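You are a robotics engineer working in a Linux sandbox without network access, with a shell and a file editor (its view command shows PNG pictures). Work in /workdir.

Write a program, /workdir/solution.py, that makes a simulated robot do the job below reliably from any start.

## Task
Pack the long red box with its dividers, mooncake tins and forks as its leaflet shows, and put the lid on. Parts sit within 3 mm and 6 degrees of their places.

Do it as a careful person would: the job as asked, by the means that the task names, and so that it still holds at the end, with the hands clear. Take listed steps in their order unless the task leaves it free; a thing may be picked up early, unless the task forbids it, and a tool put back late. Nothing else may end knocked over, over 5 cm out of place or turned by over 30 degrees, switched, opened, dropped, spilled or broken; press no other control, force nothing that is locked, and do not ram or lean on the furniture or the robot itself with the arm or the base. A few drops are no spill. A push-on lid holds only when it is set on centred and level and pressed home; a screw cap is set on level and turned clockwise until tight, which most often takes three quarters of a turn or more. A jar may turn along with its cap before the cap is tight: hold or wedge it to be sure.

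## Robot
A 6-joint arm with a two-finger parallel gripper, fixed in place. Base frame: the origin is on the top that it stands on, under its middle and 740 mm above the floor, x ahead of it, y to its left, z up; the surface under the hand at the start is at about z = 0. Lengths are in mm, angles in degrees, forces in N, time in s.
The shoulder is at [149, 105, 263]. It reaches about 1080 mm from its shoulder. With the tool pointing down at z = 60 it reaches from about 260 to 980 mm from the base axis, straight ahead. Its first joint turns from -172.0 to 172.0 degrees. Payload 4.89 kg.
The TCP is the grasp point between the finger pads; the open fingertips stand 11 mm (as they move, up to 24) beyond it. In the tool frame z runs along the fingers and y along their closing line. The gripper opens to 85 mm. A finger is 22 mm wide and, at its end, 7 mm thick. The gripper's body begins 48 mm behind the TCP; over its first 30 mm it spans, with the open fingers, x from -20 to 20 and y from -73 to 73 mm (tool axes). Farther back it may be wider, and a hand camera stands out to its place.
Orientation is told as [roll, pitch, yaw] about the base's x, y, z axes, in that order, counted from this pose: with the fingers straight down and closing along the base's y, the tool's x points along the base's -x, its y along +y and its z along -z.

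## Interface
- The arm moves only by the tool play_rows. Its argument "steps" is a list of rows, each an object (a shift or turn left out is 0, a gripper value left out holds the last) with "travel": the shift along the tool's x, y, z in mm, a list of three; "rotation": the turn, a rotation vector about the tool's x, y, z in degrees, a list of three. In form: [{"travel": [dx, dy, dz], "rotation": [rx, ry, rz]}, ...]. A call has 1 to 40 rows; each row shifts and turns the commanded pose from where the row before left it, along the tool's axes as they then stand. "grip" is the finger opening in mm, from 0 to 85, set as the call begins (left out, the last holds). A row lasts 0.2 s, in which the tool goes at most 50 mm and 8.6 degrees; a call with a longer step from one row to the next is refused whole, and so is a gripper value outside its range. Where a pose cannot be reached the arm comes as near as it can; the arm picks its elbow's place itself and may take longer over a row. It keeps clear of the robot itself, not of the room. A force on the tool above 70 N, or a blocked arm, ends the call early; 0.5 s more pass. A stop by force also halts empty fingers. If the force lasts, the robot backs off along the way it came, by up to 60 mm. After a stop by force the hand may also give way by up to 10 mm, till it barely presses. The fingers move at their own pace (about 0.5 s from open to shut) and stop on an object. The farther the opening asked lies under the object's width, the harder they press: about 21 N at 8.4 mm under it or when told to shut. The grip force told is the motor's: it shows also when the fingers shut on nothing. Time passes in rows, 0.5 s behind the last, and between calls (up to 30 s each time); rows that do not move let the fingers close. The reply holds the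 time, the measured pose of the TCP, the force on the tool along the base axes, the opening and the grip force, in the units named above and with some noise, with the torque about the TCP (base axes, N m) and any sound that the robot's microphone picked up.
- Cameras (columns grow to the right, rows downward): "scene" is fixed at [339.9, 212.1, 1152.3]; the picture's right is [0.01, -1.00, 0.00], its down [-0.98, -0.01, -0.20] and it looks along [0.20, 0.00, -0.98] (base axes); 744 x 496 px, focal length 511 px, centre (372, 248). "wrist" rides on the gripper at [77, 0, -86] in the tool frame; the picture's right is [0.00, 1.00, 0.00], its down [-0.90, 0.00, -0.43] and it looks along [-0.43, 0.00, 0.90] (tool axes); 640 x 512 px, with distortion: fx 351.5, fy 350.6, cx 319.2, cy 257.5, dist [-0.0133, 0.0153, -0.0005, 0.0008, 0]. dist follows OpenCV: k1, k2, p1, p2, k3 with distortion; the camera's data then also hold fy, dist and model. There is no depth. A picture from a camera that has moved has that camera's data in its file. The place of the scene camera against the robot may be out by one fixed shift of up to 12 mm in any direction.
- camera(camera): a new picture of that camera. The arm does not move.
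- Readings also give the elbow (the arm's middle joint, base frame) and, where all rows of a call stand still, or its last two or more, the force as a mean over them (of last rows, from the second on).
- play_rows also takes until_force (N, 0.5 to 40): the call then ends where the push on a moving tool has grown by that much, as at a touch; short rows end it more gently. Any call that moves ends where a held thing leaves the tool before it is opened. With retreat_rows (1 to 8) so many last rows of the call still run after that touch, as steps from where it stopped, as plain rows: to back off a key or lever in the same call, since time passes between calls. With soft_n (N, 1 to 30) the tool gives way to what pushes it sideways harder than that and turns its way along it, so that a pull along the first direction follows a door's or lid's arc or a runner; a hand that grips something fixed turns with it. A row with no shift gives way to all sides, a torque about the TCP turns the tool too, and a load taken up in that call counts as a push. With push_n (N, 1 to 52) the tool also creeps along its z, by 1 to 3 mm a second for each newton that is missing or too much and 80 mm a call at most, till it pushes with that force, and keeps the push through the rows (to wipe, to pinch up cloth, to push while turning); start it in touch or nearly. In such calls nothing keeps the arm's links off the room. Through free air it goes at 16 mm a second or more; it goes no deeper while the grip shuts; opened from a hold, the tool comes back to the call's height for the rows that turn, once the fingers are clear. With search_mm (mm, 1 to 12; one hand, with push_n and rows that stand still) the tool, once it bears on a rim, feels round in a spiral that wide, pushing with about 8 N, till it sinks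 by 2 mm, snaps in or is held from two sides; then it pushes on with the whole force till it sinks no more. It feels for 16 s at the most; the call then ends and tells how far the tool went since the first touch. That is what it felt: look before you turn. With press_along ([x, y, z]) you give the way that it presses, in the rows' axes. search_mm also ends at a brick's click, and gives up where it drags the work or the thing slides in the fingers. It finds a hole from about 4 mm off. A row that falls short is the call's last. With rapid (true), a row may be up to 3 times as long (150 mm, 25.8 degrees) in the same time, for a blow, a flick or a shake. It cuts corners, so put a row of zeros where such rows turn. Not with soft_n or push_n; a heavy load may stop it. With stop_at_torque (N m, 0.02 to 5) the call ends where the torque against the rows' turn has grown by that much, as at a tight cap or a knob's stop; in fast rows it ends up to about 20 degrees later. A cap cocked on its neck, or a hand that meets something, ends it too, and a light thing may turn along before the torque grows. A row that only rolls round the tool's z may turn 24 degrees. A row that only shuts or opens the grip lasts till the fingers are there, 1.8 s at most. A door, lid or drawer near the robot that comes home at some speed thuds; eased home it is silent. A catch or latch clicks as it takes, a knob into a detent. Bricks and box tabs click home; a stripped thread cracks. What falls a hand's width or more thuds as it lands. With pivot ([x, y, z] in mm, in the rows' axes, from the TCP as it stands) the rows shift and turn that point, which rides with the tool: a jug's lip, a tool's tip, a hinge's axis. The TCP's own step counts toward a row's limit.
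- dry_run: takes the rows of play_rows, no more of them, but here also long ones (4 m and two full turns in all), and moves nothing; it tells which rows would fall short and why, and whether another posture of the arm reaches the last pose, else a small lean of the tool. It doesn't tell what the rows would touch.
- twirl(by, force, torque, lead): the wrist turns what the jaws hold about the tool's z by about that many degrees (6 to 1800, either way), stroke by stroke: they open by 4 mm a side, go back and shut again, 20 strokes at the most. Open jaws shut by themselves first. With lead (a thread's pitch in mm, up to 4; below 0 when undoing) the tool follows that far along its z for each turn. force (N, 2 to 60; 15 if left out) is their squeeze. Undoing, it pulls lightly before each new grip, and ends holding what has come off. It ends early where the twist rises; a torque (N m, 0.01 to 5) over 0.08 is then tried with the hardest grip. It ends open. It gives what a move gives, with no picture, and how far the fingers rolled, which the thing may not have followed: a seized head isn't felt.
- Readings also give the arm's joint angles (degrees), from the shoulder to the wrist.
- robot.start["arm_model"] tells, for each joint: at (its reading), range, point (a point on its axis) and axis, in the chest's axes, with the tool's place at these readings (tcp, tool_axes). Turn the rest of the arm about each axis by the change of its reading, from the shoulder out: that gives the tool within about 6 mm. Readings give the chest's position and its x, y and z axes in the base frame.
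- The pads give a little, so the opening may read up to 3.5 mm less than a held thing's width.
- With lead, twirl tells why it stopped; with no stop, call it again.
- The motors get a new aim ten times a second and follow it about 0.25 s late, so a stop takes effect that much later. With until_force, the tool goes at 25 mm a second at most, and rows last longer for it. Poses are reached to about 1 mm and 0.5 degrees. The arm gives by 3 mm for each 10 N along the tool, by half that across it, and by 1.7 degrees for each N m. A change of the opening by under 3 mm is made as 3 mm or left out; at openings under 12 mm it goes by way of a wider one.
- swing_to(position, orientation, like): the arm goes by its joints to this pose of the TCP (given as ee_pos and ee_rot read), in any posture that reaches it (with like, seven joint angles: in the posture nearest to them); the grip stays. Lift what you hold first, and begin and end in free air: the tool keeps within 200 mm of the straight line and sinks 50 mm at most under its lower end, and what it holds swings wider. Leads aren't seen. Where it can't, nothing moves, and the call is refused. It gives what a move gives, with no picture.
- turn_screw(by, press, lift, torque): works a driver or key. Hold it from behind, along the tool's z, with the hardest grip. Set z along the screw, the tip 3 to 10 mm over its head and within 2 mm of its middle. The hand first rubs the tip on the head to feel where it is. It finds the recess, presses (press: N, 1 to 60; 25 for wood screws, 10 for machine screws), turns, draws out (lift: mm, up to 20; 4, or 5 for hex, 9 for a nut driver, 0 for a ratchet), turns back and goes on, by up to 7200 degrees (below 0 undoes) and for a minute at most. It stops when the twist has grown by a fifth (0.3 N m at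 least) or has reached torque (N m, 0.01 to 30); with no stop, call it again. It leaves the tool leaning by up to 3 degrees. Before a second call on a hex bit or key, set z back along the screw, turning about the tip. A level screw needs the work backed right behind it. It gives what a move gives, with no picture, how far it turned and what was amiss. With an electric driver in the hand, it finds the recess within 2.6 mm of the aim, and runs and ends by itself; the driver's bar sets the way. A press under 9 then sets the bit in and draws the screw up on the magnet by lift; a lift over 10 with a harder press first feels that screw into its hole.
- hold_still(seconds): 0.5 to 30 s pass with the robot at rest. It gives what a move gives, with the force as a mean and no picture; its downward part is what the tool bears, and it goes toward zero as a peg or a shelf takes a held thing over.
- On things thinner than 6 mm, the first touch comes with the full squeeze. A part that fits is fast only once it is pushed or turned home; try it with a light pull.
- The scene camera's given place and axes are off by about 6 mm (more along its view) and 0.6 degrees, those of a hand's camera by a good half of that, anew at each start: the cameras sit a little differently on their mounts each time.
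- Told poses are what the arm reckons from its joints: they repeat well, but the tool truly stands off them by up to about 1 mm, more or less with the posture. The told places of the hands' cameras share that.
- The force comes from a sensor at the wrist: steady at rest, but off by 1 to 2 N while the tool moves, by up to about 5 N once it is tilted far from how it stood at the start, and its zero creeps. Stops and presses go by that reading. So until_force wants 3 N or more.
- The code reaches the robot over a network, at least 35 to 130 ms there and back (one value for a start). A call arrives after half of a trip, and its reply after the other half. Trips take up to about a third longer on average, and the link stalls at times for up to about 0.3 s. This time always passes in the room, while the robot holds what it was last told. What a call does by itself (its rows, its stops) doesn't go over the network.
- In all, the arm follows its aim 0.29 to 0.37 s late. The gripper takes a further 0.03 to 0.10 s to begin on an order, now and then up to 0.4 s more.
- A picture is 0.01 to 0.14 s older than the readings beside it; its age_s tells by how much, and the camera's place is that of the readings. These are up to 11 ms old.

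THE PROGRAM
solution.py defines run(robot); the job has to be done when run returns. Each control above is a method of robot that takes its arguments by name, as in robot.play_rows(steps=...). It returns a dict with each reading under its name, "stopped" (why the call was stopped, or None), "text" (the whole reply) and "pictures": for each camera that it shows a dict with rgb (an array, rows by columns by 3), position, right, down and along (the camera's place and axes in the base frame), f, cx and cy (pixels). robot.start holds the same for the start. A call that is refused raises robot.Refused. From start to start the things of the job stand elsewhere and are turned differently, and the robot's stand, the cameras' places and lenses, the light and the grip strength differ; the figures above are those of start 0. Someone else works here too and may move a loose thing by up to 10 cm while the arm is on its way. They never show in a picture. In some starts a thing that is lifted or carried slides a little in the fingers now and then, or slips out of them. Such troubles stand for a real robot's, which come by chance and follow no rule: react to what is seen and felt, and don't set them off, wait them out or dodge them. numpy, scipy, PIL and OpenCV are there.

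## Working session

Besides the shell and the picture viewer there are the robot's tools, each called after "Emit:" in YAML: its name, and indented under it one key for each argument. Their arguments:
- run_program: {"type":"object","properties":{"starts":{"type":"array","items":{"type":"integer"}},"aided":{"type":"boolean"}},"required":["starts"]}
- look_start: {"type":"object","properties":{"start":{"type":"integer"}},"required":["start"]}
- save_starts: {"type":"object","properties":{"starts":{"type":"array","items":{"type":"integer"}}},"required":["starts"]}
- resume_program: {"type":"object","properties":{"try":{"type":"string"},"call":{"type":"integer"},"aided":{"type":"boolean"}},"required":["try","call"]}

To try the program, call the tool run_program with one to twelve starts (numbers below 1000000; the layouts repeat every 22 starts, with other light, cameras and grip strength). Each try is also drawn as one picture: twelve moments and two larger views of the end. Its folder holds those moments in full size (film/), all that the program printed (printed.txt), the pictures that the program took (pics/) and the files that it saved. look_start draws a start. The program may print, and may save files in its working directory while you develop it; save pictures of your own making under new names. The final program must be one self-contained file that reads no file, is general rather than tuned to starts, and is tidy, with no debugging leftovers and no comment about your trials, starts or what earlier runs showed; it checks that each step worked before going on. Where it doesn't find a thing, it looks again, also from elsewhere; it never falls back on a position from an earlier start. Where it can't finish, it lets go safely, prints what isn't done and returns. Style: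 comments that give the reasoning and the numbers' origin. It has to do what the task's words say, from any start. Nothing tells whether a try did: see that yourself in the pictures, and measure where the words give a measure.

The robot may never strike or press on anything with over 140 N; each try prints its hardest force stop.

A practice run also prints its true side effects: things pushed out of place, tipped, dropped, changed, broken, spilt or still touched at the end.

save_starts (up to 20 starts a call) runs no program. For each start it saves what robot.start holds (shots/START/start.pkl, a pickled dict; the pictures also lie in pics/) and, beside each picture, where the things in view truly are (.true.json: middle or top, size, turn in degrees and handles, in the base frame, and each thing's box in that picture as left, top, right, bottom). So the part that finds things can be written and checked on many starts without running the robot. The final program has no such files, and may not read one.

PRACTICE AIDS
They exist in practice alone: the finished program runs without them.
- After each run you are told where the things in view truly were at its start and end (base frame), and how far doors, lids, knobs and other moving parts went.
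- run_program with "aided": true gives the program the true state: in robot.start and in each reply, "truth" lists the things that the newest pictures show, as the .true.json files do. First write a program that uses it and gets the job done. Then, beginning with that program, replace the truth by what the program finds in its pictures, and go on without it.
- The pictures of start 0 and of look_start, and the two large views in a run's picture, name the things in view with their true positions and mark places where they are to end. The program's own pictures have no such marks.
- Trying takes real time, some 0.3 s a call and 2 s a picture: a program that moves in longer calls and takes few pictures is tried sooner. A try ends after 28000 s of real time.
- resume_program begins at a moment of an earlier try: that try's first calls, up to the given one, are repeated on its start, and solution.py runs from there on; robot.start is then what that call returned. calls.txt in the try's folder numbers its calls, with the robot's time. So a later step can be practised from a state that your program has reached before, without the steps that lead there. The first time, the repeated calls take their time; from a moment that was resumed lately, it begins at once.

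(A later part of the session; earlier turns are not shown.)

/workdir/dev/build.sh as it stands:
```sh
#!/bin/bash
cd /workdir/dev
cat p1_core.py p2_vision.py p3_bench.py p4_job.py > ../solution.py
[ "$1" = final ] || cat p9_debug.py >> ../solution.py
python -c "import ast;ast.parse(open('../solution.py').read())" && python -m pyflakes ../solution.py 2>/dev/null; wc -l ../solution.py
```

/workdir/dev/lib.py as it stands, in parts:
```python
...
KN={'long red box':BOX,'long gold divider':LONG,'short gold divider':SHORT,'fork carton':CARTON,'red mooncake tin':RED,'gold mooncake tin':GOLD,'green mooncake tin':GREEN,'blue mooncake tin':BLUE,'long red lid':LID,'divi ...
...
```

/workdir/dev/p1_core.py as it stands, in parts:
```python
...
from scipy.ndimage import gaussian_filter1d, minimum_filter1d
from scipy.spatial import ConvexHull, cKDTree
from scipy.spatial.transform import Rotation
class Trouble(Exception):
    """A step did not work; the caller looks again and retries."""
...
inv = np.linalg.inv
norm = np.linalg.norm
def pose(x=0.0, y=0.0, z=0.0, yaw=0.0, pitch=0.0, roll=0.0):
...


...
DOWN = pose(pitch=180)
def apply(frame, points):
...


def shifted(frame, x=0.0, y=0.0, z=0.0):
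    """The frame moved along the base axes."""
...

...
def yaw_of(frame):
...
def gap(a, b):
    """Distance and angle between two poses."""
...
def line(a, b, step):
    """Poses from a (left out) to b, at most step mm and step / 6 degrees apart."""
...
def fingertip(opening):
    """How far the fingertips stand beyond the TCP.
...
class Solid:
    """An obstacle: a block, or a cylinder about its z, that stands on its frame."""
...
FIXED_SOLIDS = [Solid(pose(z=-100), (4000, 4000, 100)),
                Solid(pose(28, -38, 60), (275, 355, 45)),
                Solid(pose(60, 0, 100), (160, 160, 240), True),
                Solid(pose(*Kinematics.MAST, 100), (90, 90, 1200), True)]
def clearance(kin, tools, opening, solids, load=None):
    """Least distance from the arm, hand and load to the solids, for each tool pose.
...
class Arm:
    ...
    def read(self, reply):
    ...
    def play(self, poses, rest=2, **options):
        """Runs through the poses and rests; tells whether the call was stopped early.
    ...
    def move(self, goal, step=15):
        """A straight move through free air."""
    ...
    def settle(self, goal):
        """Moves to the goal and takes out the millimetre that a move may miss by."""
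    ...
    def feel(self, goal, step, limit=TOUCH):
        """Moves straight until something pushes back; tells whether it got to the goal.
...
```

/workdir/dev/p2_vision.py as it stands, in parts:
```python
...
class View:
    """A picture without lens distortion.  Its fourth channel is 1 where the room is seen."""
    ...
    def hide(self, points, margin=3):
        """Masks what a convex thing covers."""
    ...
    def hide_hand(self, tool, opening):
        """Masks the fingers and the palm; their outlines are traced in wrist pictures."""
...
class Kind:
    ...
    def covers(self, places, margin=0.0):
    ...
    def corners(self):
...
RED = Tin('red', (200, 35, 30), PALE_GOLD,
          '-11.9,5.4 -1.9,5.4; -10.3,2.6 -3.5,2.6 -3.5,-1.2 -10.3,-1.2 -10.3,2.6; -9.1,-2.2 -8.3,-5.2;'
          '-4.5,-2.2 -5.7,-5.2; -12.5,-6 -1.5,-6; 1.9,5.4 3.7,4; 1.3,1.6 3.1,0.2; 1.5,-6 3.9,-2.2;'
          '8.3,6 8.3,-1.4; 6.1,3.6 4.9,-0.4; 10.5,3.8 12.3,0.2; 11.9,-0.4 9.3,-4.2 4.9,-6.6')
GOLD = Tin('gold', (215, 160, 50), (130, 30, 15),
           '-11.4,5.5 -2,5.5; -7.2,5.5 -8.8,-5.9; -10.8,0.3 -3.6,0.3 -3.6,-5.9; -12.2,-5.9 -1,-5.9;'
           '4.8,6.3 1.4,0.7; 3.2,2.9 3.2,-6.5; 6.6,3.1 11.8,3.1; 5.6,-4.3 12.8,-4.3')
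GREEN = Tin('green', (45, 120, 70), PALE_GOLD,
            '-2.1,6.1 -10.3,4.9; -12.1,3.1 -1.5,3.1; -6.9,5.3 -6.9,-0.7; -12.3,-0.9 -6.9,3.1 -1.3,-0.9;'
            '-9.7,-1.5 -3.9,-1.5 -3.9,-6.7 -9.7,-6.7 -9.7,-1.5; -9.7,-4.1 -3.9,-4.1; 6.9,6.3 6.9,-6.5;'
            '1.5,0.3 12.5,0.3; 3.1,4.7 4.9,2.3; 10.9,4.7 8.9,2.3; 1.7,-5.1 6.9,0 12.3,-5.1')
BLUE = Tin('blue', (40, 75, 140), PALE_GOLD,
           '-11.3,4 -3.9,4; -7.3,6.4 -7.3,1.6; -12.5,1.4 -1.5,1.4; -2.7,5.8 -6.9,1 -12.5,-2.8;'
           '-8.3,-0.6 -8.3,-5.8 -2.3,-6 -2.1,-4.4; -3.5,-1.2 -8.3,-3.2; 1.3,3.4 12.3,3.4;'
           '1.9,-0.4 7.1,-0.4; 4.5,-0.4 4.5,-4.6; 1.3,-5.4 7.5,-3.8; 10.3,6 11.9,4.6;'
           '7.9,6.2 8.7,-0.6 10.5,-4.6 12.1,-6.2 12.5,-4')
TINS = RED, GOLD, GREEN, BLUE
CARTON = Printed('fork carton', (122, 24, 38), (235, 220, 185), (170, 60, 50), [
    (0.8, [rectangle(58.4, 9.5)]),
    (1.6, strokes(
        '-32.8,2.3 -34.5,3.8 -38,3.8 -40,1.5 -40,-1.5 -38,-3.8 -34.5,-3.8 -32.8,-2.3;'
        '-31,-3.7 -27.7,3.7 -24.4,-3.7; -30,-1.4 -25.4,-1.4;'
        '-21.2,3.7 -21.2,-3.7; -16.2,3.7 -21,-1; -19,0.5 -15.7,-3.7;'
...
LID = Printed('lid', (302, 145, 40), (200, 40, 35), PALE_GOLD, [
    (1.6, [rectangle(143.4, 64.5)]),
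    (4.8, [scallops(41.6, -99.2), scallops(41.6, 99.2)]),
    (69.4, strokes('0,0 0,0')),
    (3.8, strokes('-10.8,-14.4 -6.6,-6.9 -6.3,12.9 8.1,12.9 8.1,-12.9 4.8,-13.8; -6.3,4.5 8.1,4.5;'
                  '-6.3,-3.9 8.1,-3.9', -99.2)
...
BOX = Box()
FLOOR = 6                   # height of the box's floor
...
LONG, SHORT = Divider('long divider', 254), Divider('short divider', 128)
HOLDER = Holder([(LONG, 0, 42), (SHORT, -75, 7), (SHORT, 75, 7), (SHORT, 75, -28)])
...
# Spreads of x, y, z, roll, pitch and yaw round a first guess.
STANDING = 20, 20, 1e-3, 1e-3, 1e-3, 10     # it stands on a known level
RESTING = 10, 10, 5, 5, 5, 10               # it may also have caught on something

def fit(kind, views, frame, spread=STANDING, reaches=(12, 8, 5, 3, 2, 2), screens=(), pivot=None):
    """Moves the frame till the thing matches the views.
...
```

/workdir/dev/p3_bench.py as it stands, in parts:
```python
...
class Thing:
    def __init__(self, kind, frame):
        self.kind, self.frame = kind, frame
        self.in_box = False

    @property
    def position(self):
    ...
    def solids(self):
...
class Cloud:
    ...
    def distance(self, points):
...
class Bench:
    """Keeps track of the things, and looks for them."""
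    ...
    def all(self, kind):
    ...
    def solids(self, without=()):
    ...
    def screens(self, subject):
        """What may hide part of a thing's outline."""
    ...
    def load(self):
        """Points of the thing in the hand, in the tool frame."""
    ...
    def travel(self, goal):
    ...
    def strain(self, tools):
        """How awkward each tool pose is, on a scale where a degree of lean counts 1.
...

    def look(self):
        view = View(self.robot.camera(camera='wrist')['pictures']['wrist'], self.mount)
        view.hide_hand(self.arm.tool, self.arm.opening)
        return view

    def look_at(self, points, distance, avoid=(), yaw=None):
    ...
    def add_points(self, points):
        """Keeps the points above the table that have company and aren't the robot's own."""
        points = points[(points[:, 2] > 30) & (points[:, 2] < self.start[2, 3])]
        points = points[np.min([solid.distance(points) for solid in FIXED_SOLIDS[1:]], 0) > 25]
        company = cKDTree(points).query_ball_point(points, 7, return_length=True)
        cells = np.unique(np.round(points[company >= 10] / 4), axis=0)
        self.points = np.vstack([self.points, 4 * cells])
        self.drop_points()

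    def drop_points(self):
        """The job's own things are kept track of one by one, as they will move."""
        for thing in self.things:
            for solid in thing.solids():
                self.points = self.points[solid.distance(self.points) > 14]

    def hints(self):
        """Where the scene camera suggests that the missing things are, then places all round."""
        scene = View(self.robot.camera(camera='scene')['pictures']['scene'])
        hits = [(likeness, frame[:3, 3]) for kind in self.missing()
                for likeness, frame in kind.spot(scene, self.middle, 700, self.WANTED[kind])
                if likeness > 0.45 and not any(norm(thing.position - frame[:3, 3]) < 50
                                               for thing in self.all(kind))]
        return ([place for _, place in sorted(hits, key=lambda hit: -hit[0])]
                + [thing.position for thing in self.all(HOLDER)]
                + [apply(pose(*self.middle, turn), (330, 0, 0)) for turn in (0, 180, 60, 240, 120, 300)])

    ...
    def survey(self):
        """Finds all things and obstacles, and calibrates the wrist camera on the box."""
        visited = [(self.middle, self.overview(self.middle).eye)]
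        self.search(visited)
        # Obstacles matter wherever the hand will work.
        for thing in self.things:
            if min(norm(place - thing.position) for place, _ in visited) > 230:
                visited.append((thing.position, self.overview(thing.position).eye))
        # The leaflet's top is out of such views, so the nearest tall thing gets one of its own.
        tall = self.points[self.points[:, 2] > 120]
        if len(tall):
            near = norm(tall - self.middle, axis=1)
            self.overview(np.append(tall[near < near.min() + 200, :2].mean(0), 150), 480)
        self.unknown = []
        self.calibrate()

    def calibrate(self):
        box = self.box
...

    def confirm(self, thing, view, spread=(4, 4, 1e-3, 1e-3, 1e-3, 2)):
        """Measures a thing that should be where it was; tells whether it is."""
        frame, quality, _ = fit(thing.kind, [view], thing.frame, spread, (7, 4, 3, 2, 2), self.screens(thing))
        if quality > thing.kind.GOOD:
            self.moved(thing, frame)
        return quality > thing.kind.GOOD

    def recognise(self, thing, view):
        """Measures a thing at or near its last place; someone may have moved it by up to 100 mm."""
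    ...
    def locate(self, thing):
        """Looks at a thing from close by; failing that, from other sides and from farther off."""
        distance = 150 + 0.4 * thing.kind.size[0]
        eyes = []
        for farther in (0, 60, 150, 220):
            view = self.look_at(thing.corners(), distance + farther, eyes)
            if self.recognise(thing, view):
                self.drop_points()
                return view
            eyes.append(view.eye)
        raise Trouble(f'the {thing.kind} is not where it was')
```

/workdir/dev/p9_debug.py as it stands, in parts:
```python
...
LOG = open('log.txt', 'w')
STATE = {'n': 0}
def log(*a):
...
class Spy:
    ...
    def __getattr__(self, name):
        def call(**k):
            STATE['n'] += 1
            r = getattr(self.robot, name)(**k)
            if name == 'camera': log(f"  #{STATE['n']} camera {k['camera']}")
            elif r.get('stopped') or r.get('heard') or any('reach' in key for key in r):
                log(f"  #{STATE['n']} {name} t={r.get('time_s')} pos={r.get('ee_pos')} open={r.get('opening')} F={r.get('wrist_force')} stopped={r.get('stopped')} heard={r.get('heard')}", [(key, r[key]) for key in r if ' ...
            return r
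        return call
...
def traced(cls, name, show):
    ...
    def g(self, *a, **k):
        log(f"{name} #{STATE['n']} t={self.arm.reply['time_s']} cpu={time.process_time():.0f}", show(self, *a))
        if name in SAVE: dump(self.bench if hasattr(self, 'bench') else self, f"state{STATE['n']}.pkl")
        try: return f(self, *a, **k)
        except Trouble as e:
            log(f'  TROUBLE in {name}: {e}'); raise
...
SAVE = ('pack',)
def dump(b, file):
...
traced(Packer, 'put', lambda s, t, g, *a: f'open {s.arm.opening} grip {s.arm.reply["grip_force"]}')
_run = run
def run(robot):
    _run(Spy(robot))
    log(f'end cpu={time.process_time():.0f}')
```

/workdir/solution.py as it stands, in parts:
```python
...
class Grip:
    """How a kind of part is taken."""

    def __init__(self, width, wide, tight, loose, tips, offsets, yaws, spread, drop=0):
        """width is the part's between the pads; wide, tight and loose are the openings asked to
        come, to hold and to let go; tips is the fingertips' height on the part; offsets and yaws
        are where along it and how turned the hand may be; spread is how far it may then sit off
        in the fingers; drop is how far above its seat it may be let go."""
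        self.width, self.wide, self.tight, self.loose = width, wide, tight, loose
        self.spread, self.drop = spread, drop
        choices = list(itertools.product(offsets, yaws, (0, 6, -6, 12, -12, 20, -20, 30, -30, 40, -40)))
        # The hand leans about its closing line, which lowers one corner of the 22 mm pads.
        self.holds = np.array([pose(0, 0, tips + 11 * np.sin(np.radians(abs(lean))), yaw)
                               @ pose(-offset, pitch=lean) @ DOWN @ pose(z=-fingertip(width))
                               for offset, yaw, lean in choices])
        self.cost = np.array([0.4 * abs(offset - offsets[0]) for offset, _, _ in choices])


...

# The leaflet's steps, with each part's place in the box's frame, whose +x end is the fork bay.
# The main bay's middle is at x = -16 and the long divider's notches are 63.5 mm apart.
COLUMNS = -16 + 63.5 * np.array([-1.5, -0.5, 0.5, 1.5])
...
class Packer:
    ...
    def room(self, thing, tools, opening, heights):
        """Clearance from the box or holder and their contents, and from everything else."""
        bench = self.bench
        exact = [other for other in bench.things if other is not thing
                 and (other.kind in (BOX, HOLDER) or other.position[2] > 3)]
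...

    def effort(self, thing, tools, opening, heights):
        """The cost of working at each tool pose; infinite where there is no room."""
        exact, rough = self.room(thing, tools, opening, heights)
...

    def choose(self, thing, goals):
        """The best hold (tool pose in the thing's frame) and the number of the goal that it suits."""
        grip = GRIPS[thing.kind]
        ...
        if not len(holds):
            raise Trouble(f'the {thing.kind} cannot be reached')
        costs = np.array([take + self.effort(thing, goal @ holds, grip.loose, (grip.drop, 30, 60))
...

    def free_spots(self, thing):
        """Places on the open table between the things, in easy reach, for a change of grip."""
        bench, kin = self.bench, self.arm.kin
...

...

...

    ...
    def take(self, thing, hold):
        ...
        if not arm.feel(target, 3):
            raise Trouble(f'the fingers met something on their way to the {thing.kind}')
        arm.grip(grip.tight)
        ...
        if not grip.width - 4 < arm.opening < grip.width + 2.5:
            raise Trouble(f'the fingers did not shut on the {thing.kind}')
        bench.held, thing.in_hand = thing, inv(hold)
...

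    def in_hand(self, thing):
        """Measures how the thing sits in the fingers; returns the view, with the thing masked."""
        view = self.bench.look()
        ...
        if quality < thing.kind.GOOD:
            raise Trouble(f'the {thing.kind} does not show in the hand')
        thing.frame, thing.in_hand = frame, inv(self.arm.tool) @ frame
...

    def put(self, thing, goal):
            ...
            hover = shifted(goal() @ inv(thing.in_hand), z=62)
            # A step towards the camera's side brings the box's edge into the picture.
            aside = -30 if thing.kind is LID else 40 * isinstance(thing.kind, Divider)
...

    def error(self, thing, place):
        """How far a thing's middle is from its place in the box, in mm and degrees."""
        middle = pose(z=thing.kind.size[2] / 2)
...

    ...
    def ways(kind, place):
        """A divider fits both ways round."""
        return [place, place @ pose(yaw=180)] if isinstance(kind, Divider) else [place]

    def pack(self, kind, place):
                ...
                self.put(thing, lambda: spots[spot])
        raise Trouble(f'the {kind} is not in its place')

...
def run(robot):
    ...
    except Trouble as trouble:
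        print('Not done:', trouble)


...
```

View /tmp/m.png

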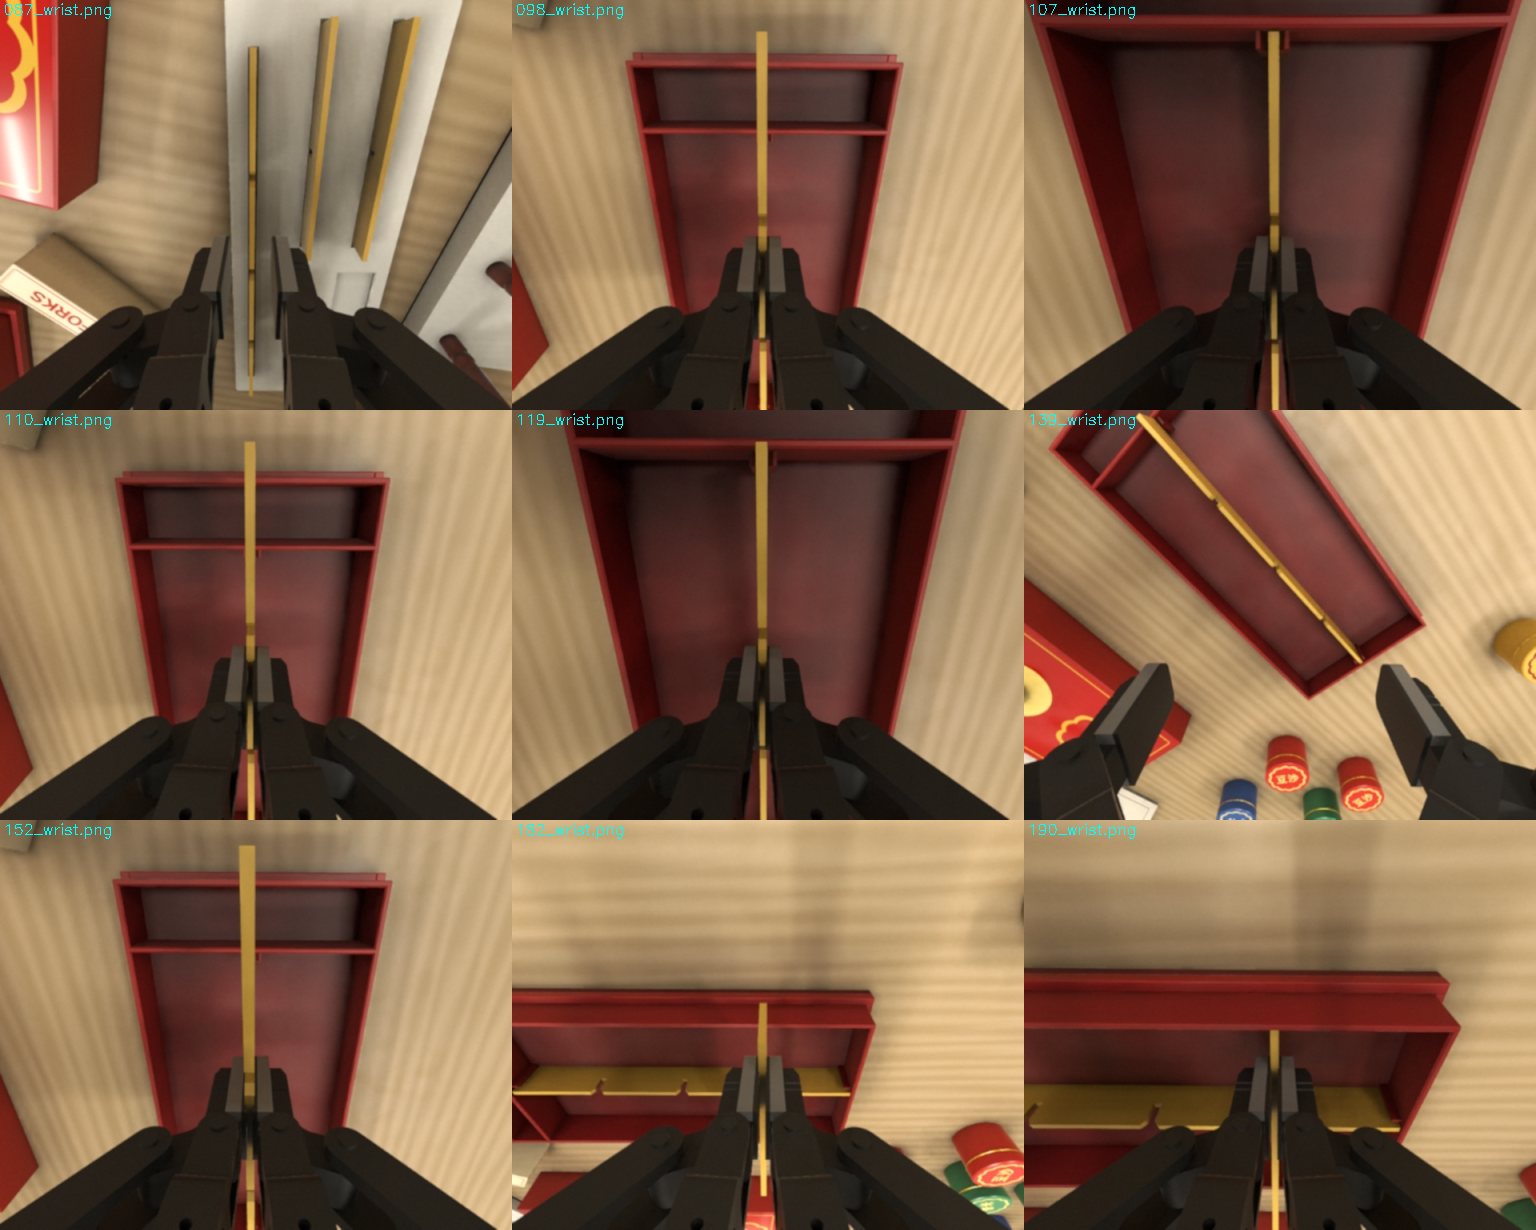

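```bash
cd /workdir; df -h . | tail -1; du -sh runs; cat > /tmp/c.py <<'E'
import sys; sys.path.insert(0,'/workdir/dev')
from lib import *
st=pickle.load(open('/workdir/runs/011_start0/state68.pkl','rb'))
p=st['points'].astype(float); print(len(p))
im=np.full((1300,1400,3),255,np.uint8)
def px(x,y): return np.int32(np.round(np.stack([700-np.asarray(y),1150-np.asarray(x)],-1)))
o=np.argsort(p[:,2])
col=cv2.applyColorMap(np.uint8(np.clip(p[o,2]/300*255,0,255))[:,None],cv2.COLORMAP_JET)[:,0]
for q,c in zip(px(p[o,0],p[o,1]),col): cv2.circle(im,tuple(map(int,q)),2,tuple(map(int,c)),-1)
K={k.name:k for k in KN.values()}
for n,f in st['things']:
    c=apply(f,K[n].corners())[1::2]; cv2.polylines(im,[px(c[:,0],c[:,1])],True,(0,0,0),1)
cv2.imwrite('/tmp/m.png',cv2.resize(im,None,fx=.7,fy=.7,interpolation=cv2.INTER_AREA))
E
python /tmp/c.py; cat runs/011_start0/pics/098_wrist.json | head -c 900
```

```text
/dev/vda        252G  2.0G   80G   3% /
523M	runs
32677
{"position": [345.8, 117.1, 189.6], "right": [-0.6523, 0.7579, 0.0053], "down": [0.6846, 0.5862, 0.4333], "along": [0.3254, 0.2863, -0.9012], "f": 351.5, "cx": 319.2, "cy": 257.5, "fy": 350.6, "dist": [-0.0133, 0.0153, -0.0005, 0.0008, 0], "model": "radial", "age_s": 0.023}
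```

View /tmp/m.png

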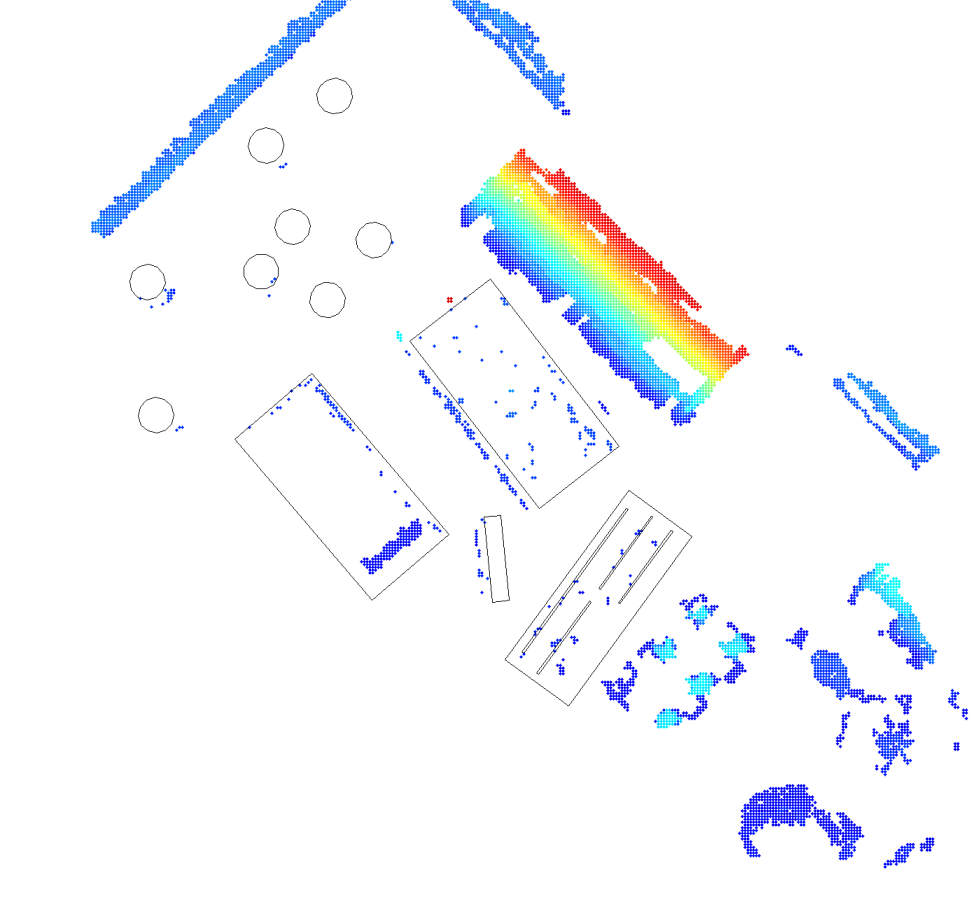

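```bash
cd /workdir/dev && python - <<'E'
import re
s=open('p1_core.py').read()
s=s.replace("from scipy.spatial import ConvexHull","from scipy.sparse.csgraph import connected_components\nfrom scipy.spatial import ConvexHull")
open('p1_core.py','w').write(s)
s=open('p3_bench.py').read()
s=s.replace("""        self.kind, self.frame = kind, frame
        self.in_box = False
""","""        self.kind, self.frame = kind, frame
        self.in_hand = None         # its frame in the tool's, while it is held
""")
a=s.index("    def drop_points(self):"); b=s.index("    def hints(self):")
s=s[:a]+'''    def drop_points(self):
        """Drops specks, and the job's own things, which are kept track of one by one.

        Stereo puts points on an outline up to 30 mm too high.
        """
        for thing in self.things:
            ghost = Solid(thing.frame, thing.kind.size + (0, 0, 30), thing.kind.is_round)
            self.points = self.points[ghost.distance(self.points) > 14]
        tree = cKDTree(self.points)
        _, group = connected_components(tree.sparse_distance_matrix(tree, 9), directed=False)
        self.points = self.points[np.bincount(group)[group] >= 15]

'''+s[b:]
s=s.replace("""        self.points = np.vstack([self.points, 4 * cells])
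""","""        self.points = np.unique(np.vstack([self.points, 4 * cells]), axis=0)
""").replace("""        cells = np.unique(np.round(points[company >= 10] / 4), axis=0)
""","""        cells = np.round(points[company >= 10] / 4)
""")
s=s.replace("""            if self.recognise(thing, view):
                self.drop_points()
                return view""","""            if self.recognise(thing, view):
                return view""")
s=s.replace("""        self.unknown = []
        self.calibrate()
""","""        self.unknown = []
        self.drop_points()
        self.calibrate()
""")
s=s.replace('''    def look(self):
        view = View(self.robot.camera(camera='wrist')['pictures']['wrist'], self.mount)
        view.hide_hand(self.arm.tool, self.arm.opening)
        return view
''','''    def look(self, past_load=True):
        """A wrist picture with the hand masked, and the thing in it too unless that is the subject."""
        view = View(self.robot.camera(camera='wrist')['pictures']['wrist'], self.mount)
        view.hide_hand(self.arm.tool, self.arm.opening)
        if self.held is not None:
            self.held.frame = self.arm.tool @ self.held.in_hand
            if past_load:
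                view.hide(self.held.corners())
        return view
''')
open('p3_bench.py','w').write(s)
E
grep -n "mean force\|mean" /workdir/runs/006_start1/printed.txt | head -5; ls /workdir/runs; head -c 1500 /workdir/runs/006_start1/printed.txt
```

```text
1: 3.4 [350. 450.  60.] err [ 0.  -0.3  0.6] [0.  0.1 0. ] F [1.0, -0.1, 0.9] T [0.02, 0.13, -0.01] o 85.2 0.1 {'mean force': [0.64, 0.62, 0.54]}
3:rest 6.9 [350.  449.8  44.6] err [ 0.  -0.1  0. ] [-0.1  0.   0. ] F [1.4, 0.5, 0.8] T [-0.11, 0.16, 0.01] o 85.2 0.2 {'mean force': [1.32, 0.46, 1.17]}
4: 8.2 [350.  449.8  60. ] err [-0.1 -0.1  0. ] [0. 0. 0.] F [0.5, -0.1, 0.7] T [0.01, 0.06, -0.03] o 85.2 0.1 {'mean force': [0.16, -0.24, 0.58]}
5: 9.9 [350. 450.  60.] err [-0.1 -0.3  0. ] [0. 0. 0.] F [0.2, -0.3, 0.7] T [0.03, 0.02, -0.02] o 52.0 0.0 {'mean force': [0.27, -0.13, 0.59]}
7:rest 14.2 [350.5 449.9  32.5] err [0. 0. 0.] [-0.1  0.   0. ] F [0.1, 0.0, 0.1] T [-0.07, 0.0, 0.01] o 52.4 0.5 {'mean force': [0.45, 0.08, 0.45]}
003_start5
004_start0
005_start0
006_start1
007_start10
007_start12
007_start14
007_start15
007_start16
007_start2
007_start20
007_start21
007_start4
007_start5
007_start6
007_start8
008_start14
008_start6
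009_start4
010_start4
011_start0
 3.4 [350. 450.  60.] err [ 0.  -0.3  0.6] [0.  0.1 0. ] F [1.0, -0.1, 0.9] T [0.02, 0.13, -0.01] o 85.2 0.1 {'mean force': [0.64, 0.62, 0.54]}
table85 5.5 [350. 450.   0.] err [ 0.  -0.2 44.6] [-0.1  0.   0. ] F [1.1, 0.6, 1.5] T [-0.07, 0.18, 0.0] o 85.2 0.6 {'stopped': "stopped in row 8: the force on the tool changed by as much as was asked; the commanded pose now lies on the row's line, as far along as the tool got", 'stopped in row 8': "the force on the tool changed by as much as was asked; the commanded pose now lies on the row's line, as far along as the tool got"}
rest 6.9 [350.  449.8  44.6] err [ 0.  -0.1  0. ] [-0.1  0.   0. ] F [1.4, 0.5, 0.8] T [-0.11, 0.16, 0.01] o 85.2 0.2 {'mean force': [1.32, 0.46, 1.17]}
 8.2 [350.  449.8  60. ] err [-0.1 -0.1  0. ] [0. 0. 0.] F [0.5, -0.1, 0.7] T [0.01, 0.06, -0.03] o 85.2 0.1 {'mean force': [0.16, -0.24, 0.58]}
 9.9 [350. 450.  60.] err [-0.1 -0.3  0. ] [0. 0. 0.] F [0.2, -0.3, 0.7] T [0.03, 0.02, -0.02] o 52.0 0.0 {'mean force': [0.27, -0.13, 0.59]}
table52 12.8 [350. 450.   0.] err [ 0.5 -0.1 32.5] [-0.1  0.   0. ] F [0.7, 0.4, 1.0] T [-0.1, 0.07, 0.02] o 52.4 0.1 {'stopped': "stopped in row 11: the force on the tool changed by as much as was asked; the commanded pose now lies on the row's line, as far along as the tool got", 'stopped in row 11': "the force on the tool changed by as much as was asked; the commanded pose now lies on the row's line, as far along as the tool got"}
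rest 14.2 [350.5 449.9  32.5] err [0. 0. 0.
```

```bash
cd /workdir/dev && cat > p4_job.py <<'E'


# --------------------------------------------------------------------------
# The job
# --------------------------------------------------------------------------

class Grip:
    """How a kind of part is taken."""

    def __init__(self, width, wide, tight, loose, tips, offsets, yaws, spread, drop=0):
        """width is the part's between the pads; wide, tight and loose are the openings asked to
        come, to hold and to let go; tips is the fingertips' height on the part; offsets and yaws
        are where along it and how turned the hand may be; spread is how far it may then sit off
        in the fingers; drop is how far above its seat it may be let go."""
        self.width, self.wide, self.tight, self.loose = width, wide, tight, loose
        self.spread, self.drop = spread, drop
        choices = list(itertools.product(offsets, yaws, (0, 6, -6, 12, -12, 20, -20, 30, -30, 40, -40)))
        # The hand leans about its closing line, which lowers one corner of the 22 mm pads.
        self.holds = np.array([pose(0, 0, tips + 11 * np.sin(np.radians(abs(lean))), yaw)
                               @ pose(-offset, pitch=lean) @ DOWN @ pose(z=-fingertip(width))
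                               for offset, yaw, lean in choices])
        # Held off its middle, a part is apt to swing in the fingers.
        self.cost = np.array([0.15 * abs(offset) for offset, _, _ in choices])


# A held divider is seen edge-on, which shows neither its height nor its slope.
EDGE_ON = 3, 1, FIXED, FIXED, FIXED, 0.4
# Tins and carton are held by the part that stands above the box's rim.  The carton cracks in a
# full grip, so it gets 2.5 mm of squeeze, about 7 N.
TIN_GRIP = Grip(51, 68, 41, 58, 30.5, [0], np.arange(0, 360, 7.5), (3, 3, 3, 4, 4, 4), drop=2)
GRIPS = {**dict.fromkeys(TINS, TIN_GRIP),
         LONG: Grip(3, 18, 0, 13, 11, range(0, 101, 5), (0, 180), EDGE_ON),
         SHORT: Grip(3, 18, 0, 13, 11, [*range(-45, -16, 4), *range(17, 46, 4)], (0, 180), EDGE_ON),
         CARTON: Grip(24, 40, 21.5, 33, 25, [0, 10, -10, 20, -20], (0, 180), (3, 1, 3, 1, 4, 1), drop=7),
         LID: Grip(28, 50, 15, 45, 45, [0], (90, 270, 75, 105, 255, 285), (2, 2, 2, 3, 2, 3))}

# The leaflet's steps, with each part's place in the box's frame, whose +x end is the fork bay.
# The main bay's middle is at x = -16 and the long divider's notches are 63.5 mm apart.
COLUMNS = -16 + 63.5 * np.array([-1.5, -0.5, 0.5, 1.5])
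PLAN = ([(LONG, pose(-16, 0, FLOOR))]
        + [(SHORT, pose(-16 + 63.5 * notch, 0, FLOOR, 90)) for notch in (-1, 0, 1)]
        + [(tin, pose(COLUMNS[column], 32.4 * row, FLOOR)) for tin, column, row in (
            (GOLD, 2, 1), (GOLD, 1, -1), (RED, 3, 1), (RED, 0, -1),
            (BLUE, 0, 1), (BLUE, 3, -1), (GREEN, 1, 1), (GREEN, 2, -1))]
        + [(CARTON, pose(128.8, 0, FLOOR, 90)), (LID, pose(z=12))])


class Packer:
    TRIES = 8

    def __init__(self, robot):
        self.bench = Bench(robot)
        self.arm = self.bench.arm
        self.done = []

    # ----- planning

    def room(self, thing, tools, opening, heights):
        """Clearance from the box or holder and their contents, and from everything else."""
        bench = self.bench
        exact = [other for other in bench.things if other is not thing
                 and (other.kind in (BOX, HOLDER) or other.position[2] > 3)]
        groups = [solid for other in exact for solid in other.solids()], bench.solids(exact + [thing])
        return [np.min([clearance(self.arm.kin, shifted(tools, z=height), opening, solids)
                        for height in heights], 0) for solids in groups]

    def effort(self, thing, tools, opening, heights):
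        """The cost of working at each tool pose; infinite where there is no room."""
        exact, rough = self.room(thing, tools, opening, heights)
        cost = self.bench.strain(tools) + 2 * np.maximum(18 - rough, 0) + 2 * np.maximum(2.5 - exact, 0)
        return np.where((exact > 0.8) & (rough > 0), cost, np.inf)

    def skew(self, kind, holds):
        """How far from straight down the camera sees a held divider's end, in degrees.

        A divider has 1.4 mm of end play.  Seen from straight above, its end shows
        where it is, however high it sits in the fingers.
        """
        cameras = holds @ self.bench.camera
        sight = kind.size * [0.5, 0, 1] * np.sign(holds[:, :3, 0] + [0, 0, 2]) - cameras[:, :3, 3]
        seen = np.einsum('ni,nij->nj', sight, cameras[:, :3, :3])
        return np.where(seen[:, 1] > -0.66 * seen[:, 2],
                        np.degrees(np.arctan2(np.abs(sight[:, 0]), -sight[:, 2])), np.inf)

    def choose(self, thing, goals):
        """The best hold (tool pose in the thing's frame) and the number of the goal that it suits."""
        grip = GRIPS[thing.kind]
        take = grip.cost + self.effort(thing, thing.frame @ grip.holds, grip.wide, (0, 25, 50))
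        if isinstance(thing.kind, Divider):
            take += self.skew(thing.kind, grip.holds)
        holds, take = grip.holds[take < np.inf], take[take < np.inf]
        if not len(holds):
            raise Trouble(f'the {thing.kind} cannot be reached')
        costs = np.array([take + self.effort(thing, goal @ holds, grip.loose, (grip.drop, 30, 60))
                          for goal in goals])
        goal, hold = np.unravel_index(costs.argmin(), costs.shape)
        return (holds[hold], goal) if costs.min() < np.inf else (None, None)

    def free_spots(self, thing):
        """Places on the open table between the things, in easy reach, for a change of grip."""
        bench, kin = self.bench, self.arm.kin
        x, y = np.meshgrid(*[np.arange(-450, 451, 20)] * 2)
        spots = bench.box.position * (1, 1, 0) + np.column_stack([x.ravel(), y.ravel(), np.zeros(x.size)])
        sides = ConvexHull(np.vstack([other.corners() for other in bench.things])[:, :2]).equations
        spots = spots[(spots[:, :2] @ sides[:, :2].T + sides[:, 2]).max(1) < -25]
        room = np.min([solid.distance(spots + (0, 0, z)) for z in (5, 45, 90)
                       for solid in bench.solids([thing]) + FIXED_SOLIDS[1:]], 0)
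        room[BOX.covers(apply(inv(bench.box.frame), spots))] = 0
        room -= thing.kind.size[0] / 2
        reach = norm(spots[:, :2] - kin.origin[:2], axis=1)
        cost = (4 * np.maximum(55 - room, 0) + np.maximum(np.abs(reach - 570) - 200, 0)
                + 0.1 * norm(spots - thing.position, axis=1))
        spots = spots[room > 15][np.argsort(cost[room > 15])[:12:4]]

        def bearing(point):
            return np.degrees(np.arctan2(point[1] - kin.origin[1], point[0] - kin.origin[0]))

        yaw = yaw_of(thing.frame) - bearing(thing.position)
        return [pose(*spot, yaw + bearing(spot) + turn) for spot in spots for turn in (0, 45, -45)]

    # ----- handling

    def take(self, thing, hold):
        """Grips the thing and lifts it clear."""
        bench, arm, grip = self.bench, self.arm, GRIPS[thing.kind]
        arm.grip(grip.wide)
        bench.travel(shifted(thing.frame @ hold, z=50))
        seen = thing.frame
        if not bench.confirm(thing, bench.look()) or gap(seen, thing.frame)[0] > 5:
            raise Trouble(f'the {thing.kind} is not where it was')
        target = thing.frame @ hold
        arm.settle(shifted(target, z=26))
        if not arm.feel(target, 3):
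            raise Trouble(f'the fingers met something on their way to the {thing.kind}')
        arm.grip(grip.tight)
        # The pads give, so the opening may read up to 3.5 mm less than the width.
        if not max(grip.width - 4, 1.5) < arm.opening < grip.width + 2.5:
            raise Trouble(f'the fingers did not shut on the {thing.kind}')
        bench.held, thing.in_hand = thing, inv(hold)
        thing.in_hand[2, 3] += (inv(arm.tool) @ target)[2, 3]
        arm.move(shifted(arm.tool, z=32), 6)

    def in_hand(self, thing):
        """Measures how the thing sits in the fingers; returns the view, with the thing masked."""
        view = self.bench.look(past_load=False)
        pad = apply(inv(thing.in_hand), (0, 0, 15))
        frame, quality, error = fit(thing.kind, [view], thing.frame, GRIPS[thing.kind].spread,
                                    (16, 12, 8, 5, 3, 2, 2), pivot=pad)
        if quality < thing.kind.GOOD or error[0] > 1:
            raise Trouble(f'the {thing.kind} does not show in the hand')
        thing.frame, thing.in_hand = frame, inv(self.arm.tool) @ frame
        view.hide(thing.corners())
        return view

    def line_up(self, thing, goal):
        """Measures the held thing and the box in one picture; returns the tool pose that seats it."""
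        bench = self.bench
        hover = shifted(goal() @ inv(thing.in_hand), z=62)
        # A step along the camera's side brings the box's edge into the picture.
        aside = -30 if thing.kind is LID else 40 * isinstance(thing.kind, Divider)
        bench.travel(shifted(hover, *aside * hover[:2, 0]))
        view = self.in_hand(thing)
        if goal()[2, 3] > 3 and not bench.confirm(bench.box, view, (4, 4, 1, FIXED, FIXED, 2)):
            bench.locate(bench.box)
            raise Trouble('the box was not where it had been')
        return goal() @ inv(thing.in_hand)

    def level(self, thing):
        """Presses a held divider onto two of the box's walls, which levels it at a known height."""
        bench, arm = self.bench, self.arm
        pad = apply(inv(thing.in_hand), (0, 0, 15))[0]
        # The long one spans the box at a slant; a short one spans a corner, the pads halfway.
        if thing.kind is LONG:
            rests = [pose(z=34, yaw=yaw) for yaw in (45, 135, 225, 315)]
        else:
            rests = [pose(-118, 39 * side, 34, 45 * side + turn) @ pose(-pad)
                     for side in (-1, 1) for turn in (0, 180)]
        tools = bench.box.frame @ np.array(rests) @ inv(thing.in_hand)
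        target = tools[self.effort(thing, tools, 3, (0, 40)).argmin()]
        bench.travel(shifted(target, z=40))
        if arm.feel(shifted(target, z=-8), 3, 10):
            raise Trouble(f'the {thing.kind} did not come to rest on the box')
        thing.in_hand = inv(arm.tool) @ target @ thing.in_hand
        arm.move(shifted(arm.tool, z=20), 8)

    def put(self, thing, goal):
        """Sets the held thing down at goal(), which follows the box, and lets go."""
        bench, arm, grip = self.bench, self.arm, GRIPS[thing.kind]
        target = self.line_up(thing, goal)
        # Where the fingers would meet the box first, they stop short and the part drops home.
        steps = np.array([shifted(target, z=height) for height in range(20)])
        short = (self.room(thing, steps, grip.loose, [0])[0] > 1).argmax()
        arm.move(shifted(target, z=55), 25)
        arm.settle(shifted(target, z=34))
        if isinstance(thing.kind, Divider):
            arm.feel(shifted(target, z=-4), 2)
        elif thing.kind is LID:
            arm.feel(shifted(target, z=-4), 2)
        else:
            arm.feel(shifted(target, z=short or -0.5), 2)
        self.ended = arm.tool[2, 3] - target[2, 3] - short
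        if self.ended > 2.5:
            arm.move(shifted(target, z=62), 8)
            if isinstance(thing.kind, Divider):
                self.level(thing)
            raise Trouble(f'the {thing.kind} caught on something')
        if thing.kind is LID:
            arm.play([], rest=8, push_n=20)
            arm.move(target)
        arm.grip(grip.loose)
        bench.held, thing.frame = None, goal()
        arm.move(shifted(arm.tool, z=40), 8)

    def recover(self):
        """Gets the hand clear after a step that failed."""
        bench, arm = self.bench, self.arm
        thing = bench.held
        if thing is not None and arm.opening < max(GRIPS[thing.kind].width - 4, 1.5):
            frame = arm.tool @ thing.in_hand
            bench.held, thing.frame = None, pose(*frame[:2, 3], 0, yaw_of(frame))
        if bench.held is None:
            arm.grip(min(arm.opening + 10, 85))
        arm.play(line(arm.tool, shifted(arm.tool, z=np.clip(110 - arm.tool[2, 3], 0, 60)), 8))

    # ----- the steps

    @staticmethod
    def ways(kind, place):
        """A divider fits both ways round."""
        return [place, place @ pose(yaw=180)] if isinstance(kind, Divider) else [place]

    def error(self, thing, place):
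        """How far a thing's middle is from its place in the box, in mm and degrees."""
        middle = pose(z=thing.kind.size[2] / 2)
        return min((gap(thing.frame @ middle, self.bench.box.frame @ turned @ middle)
                    for turned in self.ways(thing.kind, place)), key=lambda error: error[1])

    def is_placed(self, thing, place, view):
        bench = self.bench
        if self.error(thing, place)[0] > 20:
            return False
        bench.confirm(bench.box, view)
        # A divider was felt to reach the floor, but its foot may have slid sideways.
        spread = (0.5, 3, FIXED, 6, FIXED, 2) if isinstance(thing.kind, Divider) else RESTING
        frame, quality, _ = fit(thing.kind, [view], thing.frame, spread, (5, 3, 2, 2), bench.screens(thing))
        distance, angle = self.error(Thing(thing.kind, frame), place)
        print(f'{thing.kind}: {distance:.1f} mm and {angle:.1f} degrees from its place')
        return quality > thing.kind.GOOD and distance < 2.2 and angle < 4

    def plan(self, thing, place):
        """The hold and the goal for the next move: into the box, or else to a change of grip."""
        box, ways = self.bench.box, self.ways(thing.kind, place)
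        hold, way = self.choose(thing, [box.frame @ way for way in ways])
        if hold is not None:
            return hold, lambda: box.frame @ ways[way]
        spots = self.free_spots(thing)
        hold, spot = self.choose(thing, spots)
        if hold is None:
            raise Trouble(f'no grip suits the {thing.kind}')
        return hold, lambda: spots[spot]

    def pack(self, kind, place):
        bench = self.bench
        thing = min((thing for thing in bench.all(kind) if thing not in self.done),
                    key=lambda thing: norm(thing.position - bench.box.position))
        goal = None
        for _ in range(self.TRIES):
            try:
                if bench.held is None:
                    if self.is_placed(thing, place, bench.locate(thing)):
                        self.done.append(thing)
                        return
                    hold, goal = self.plan(thing, place)
                    self.take(thing, hold)
                self.put(thing, goal)
            except Trouble as trouble:
                print(f'Trying again: {trouble}')
                self.recover()
        raise Trouble(f'the {kind} is not in its place')

    def run(self):
        self.bench.survey()
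        for kind, place in PLAN:
            self.pack(kind, place)


def run(robot):
    packer = Packer(robot)
    try:
        packer.run()
    except Trouble as trouble:
        print('Not done:', trouble)
E
python - <<'E'
s=open('p2_vision.py').read()
s=s.replace("""STANDING = 20, 20, 1e-3, 1e-3, 1e-3, 10     # it stands on a known level
RESTING = 10, 10, 5, 5, 5, 10               # it may also have caught on something""","""FIXED = 1e-3
STANDING = 20, 20, FIXED, FIXED, FIXED, 10      # it stands on a known level
RESTING = 10, 10, 5, 5, 5, 10                   # it may also have caught on something""")
open('p2_vision.py','w').write(s)
s=open('p3_bench.py').read()
s=s.replace("spread=(4, 4, 1e-3, 1e-3, 1e-3, 2)","spread=(4, 4, FIXED, FIXED, FIXED, 2)")
open('p3_bench.py','w').write(s)
s=open('p9_debug.py').read()
s=s.replace("""            if name == 'camera': log(f"  #{STATE['n']} camera {k['camera']}")""","""            if name == 'camera':
                b = STATE.get('bench'); STATE['pic'] = STATE.get('pic', 0) + 1
                log(f"  #{STATE['n']} camera {k['camera']} p{STATE['pic']}")
                if b: VIEWS.append(dict(n=STATE['n'], tool=b.arm.tool, opening=b.arm.opening, mount=b.mount, held=b.held and (b.things.index(b.held), b.held.in_hand), things=[(t.kind.name, t.frame) for t in b.things]))""")
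s=s.replace("STATE = {'n': 0}","STATE = {'n': 0}; VIEWS = []")
s=s.replace("        if name in SAVE:","        STATE['bench'] = getattr(self, 'bench', self)\n        if name in SAVE:")
s=s.replace("""        try: return f(self, *a, **k)
""","""        try:
            r = f(self, *a, **k)
            if name == 'put': log(f'  put ended {self.ended:.1f}')
            return r
""")
s=s.replace("""    _run(Spy(robot))
""","""    try: _run(Spy(robot))
    finally: pickle.dump(VIEWS, open('views.pkl', 'wb'))
""")
s=s.replace("_run = run\n","traced(Packer, 'level', lambda s, t: f'ended {s.ended:.1f}')\ntraced(Packer, 'recover', lambda s: f'open {s.arm.opening} at {s.arm.tool[:3, 3]}')\n_run = run\n")
s=s.replace("stopped={r.get('stopped')}","stopped={str(r.get('stopped')).replace('the force on the tool changed by as much as was asked; the commanded pose now lies on the row', 'FORCE').replace(chr(39) + 's line, as far along as the tool got', '')}")
open('p9_debug.py','w').write(s)
E
./build.sh
```

```text
1660 ../solution.py
```

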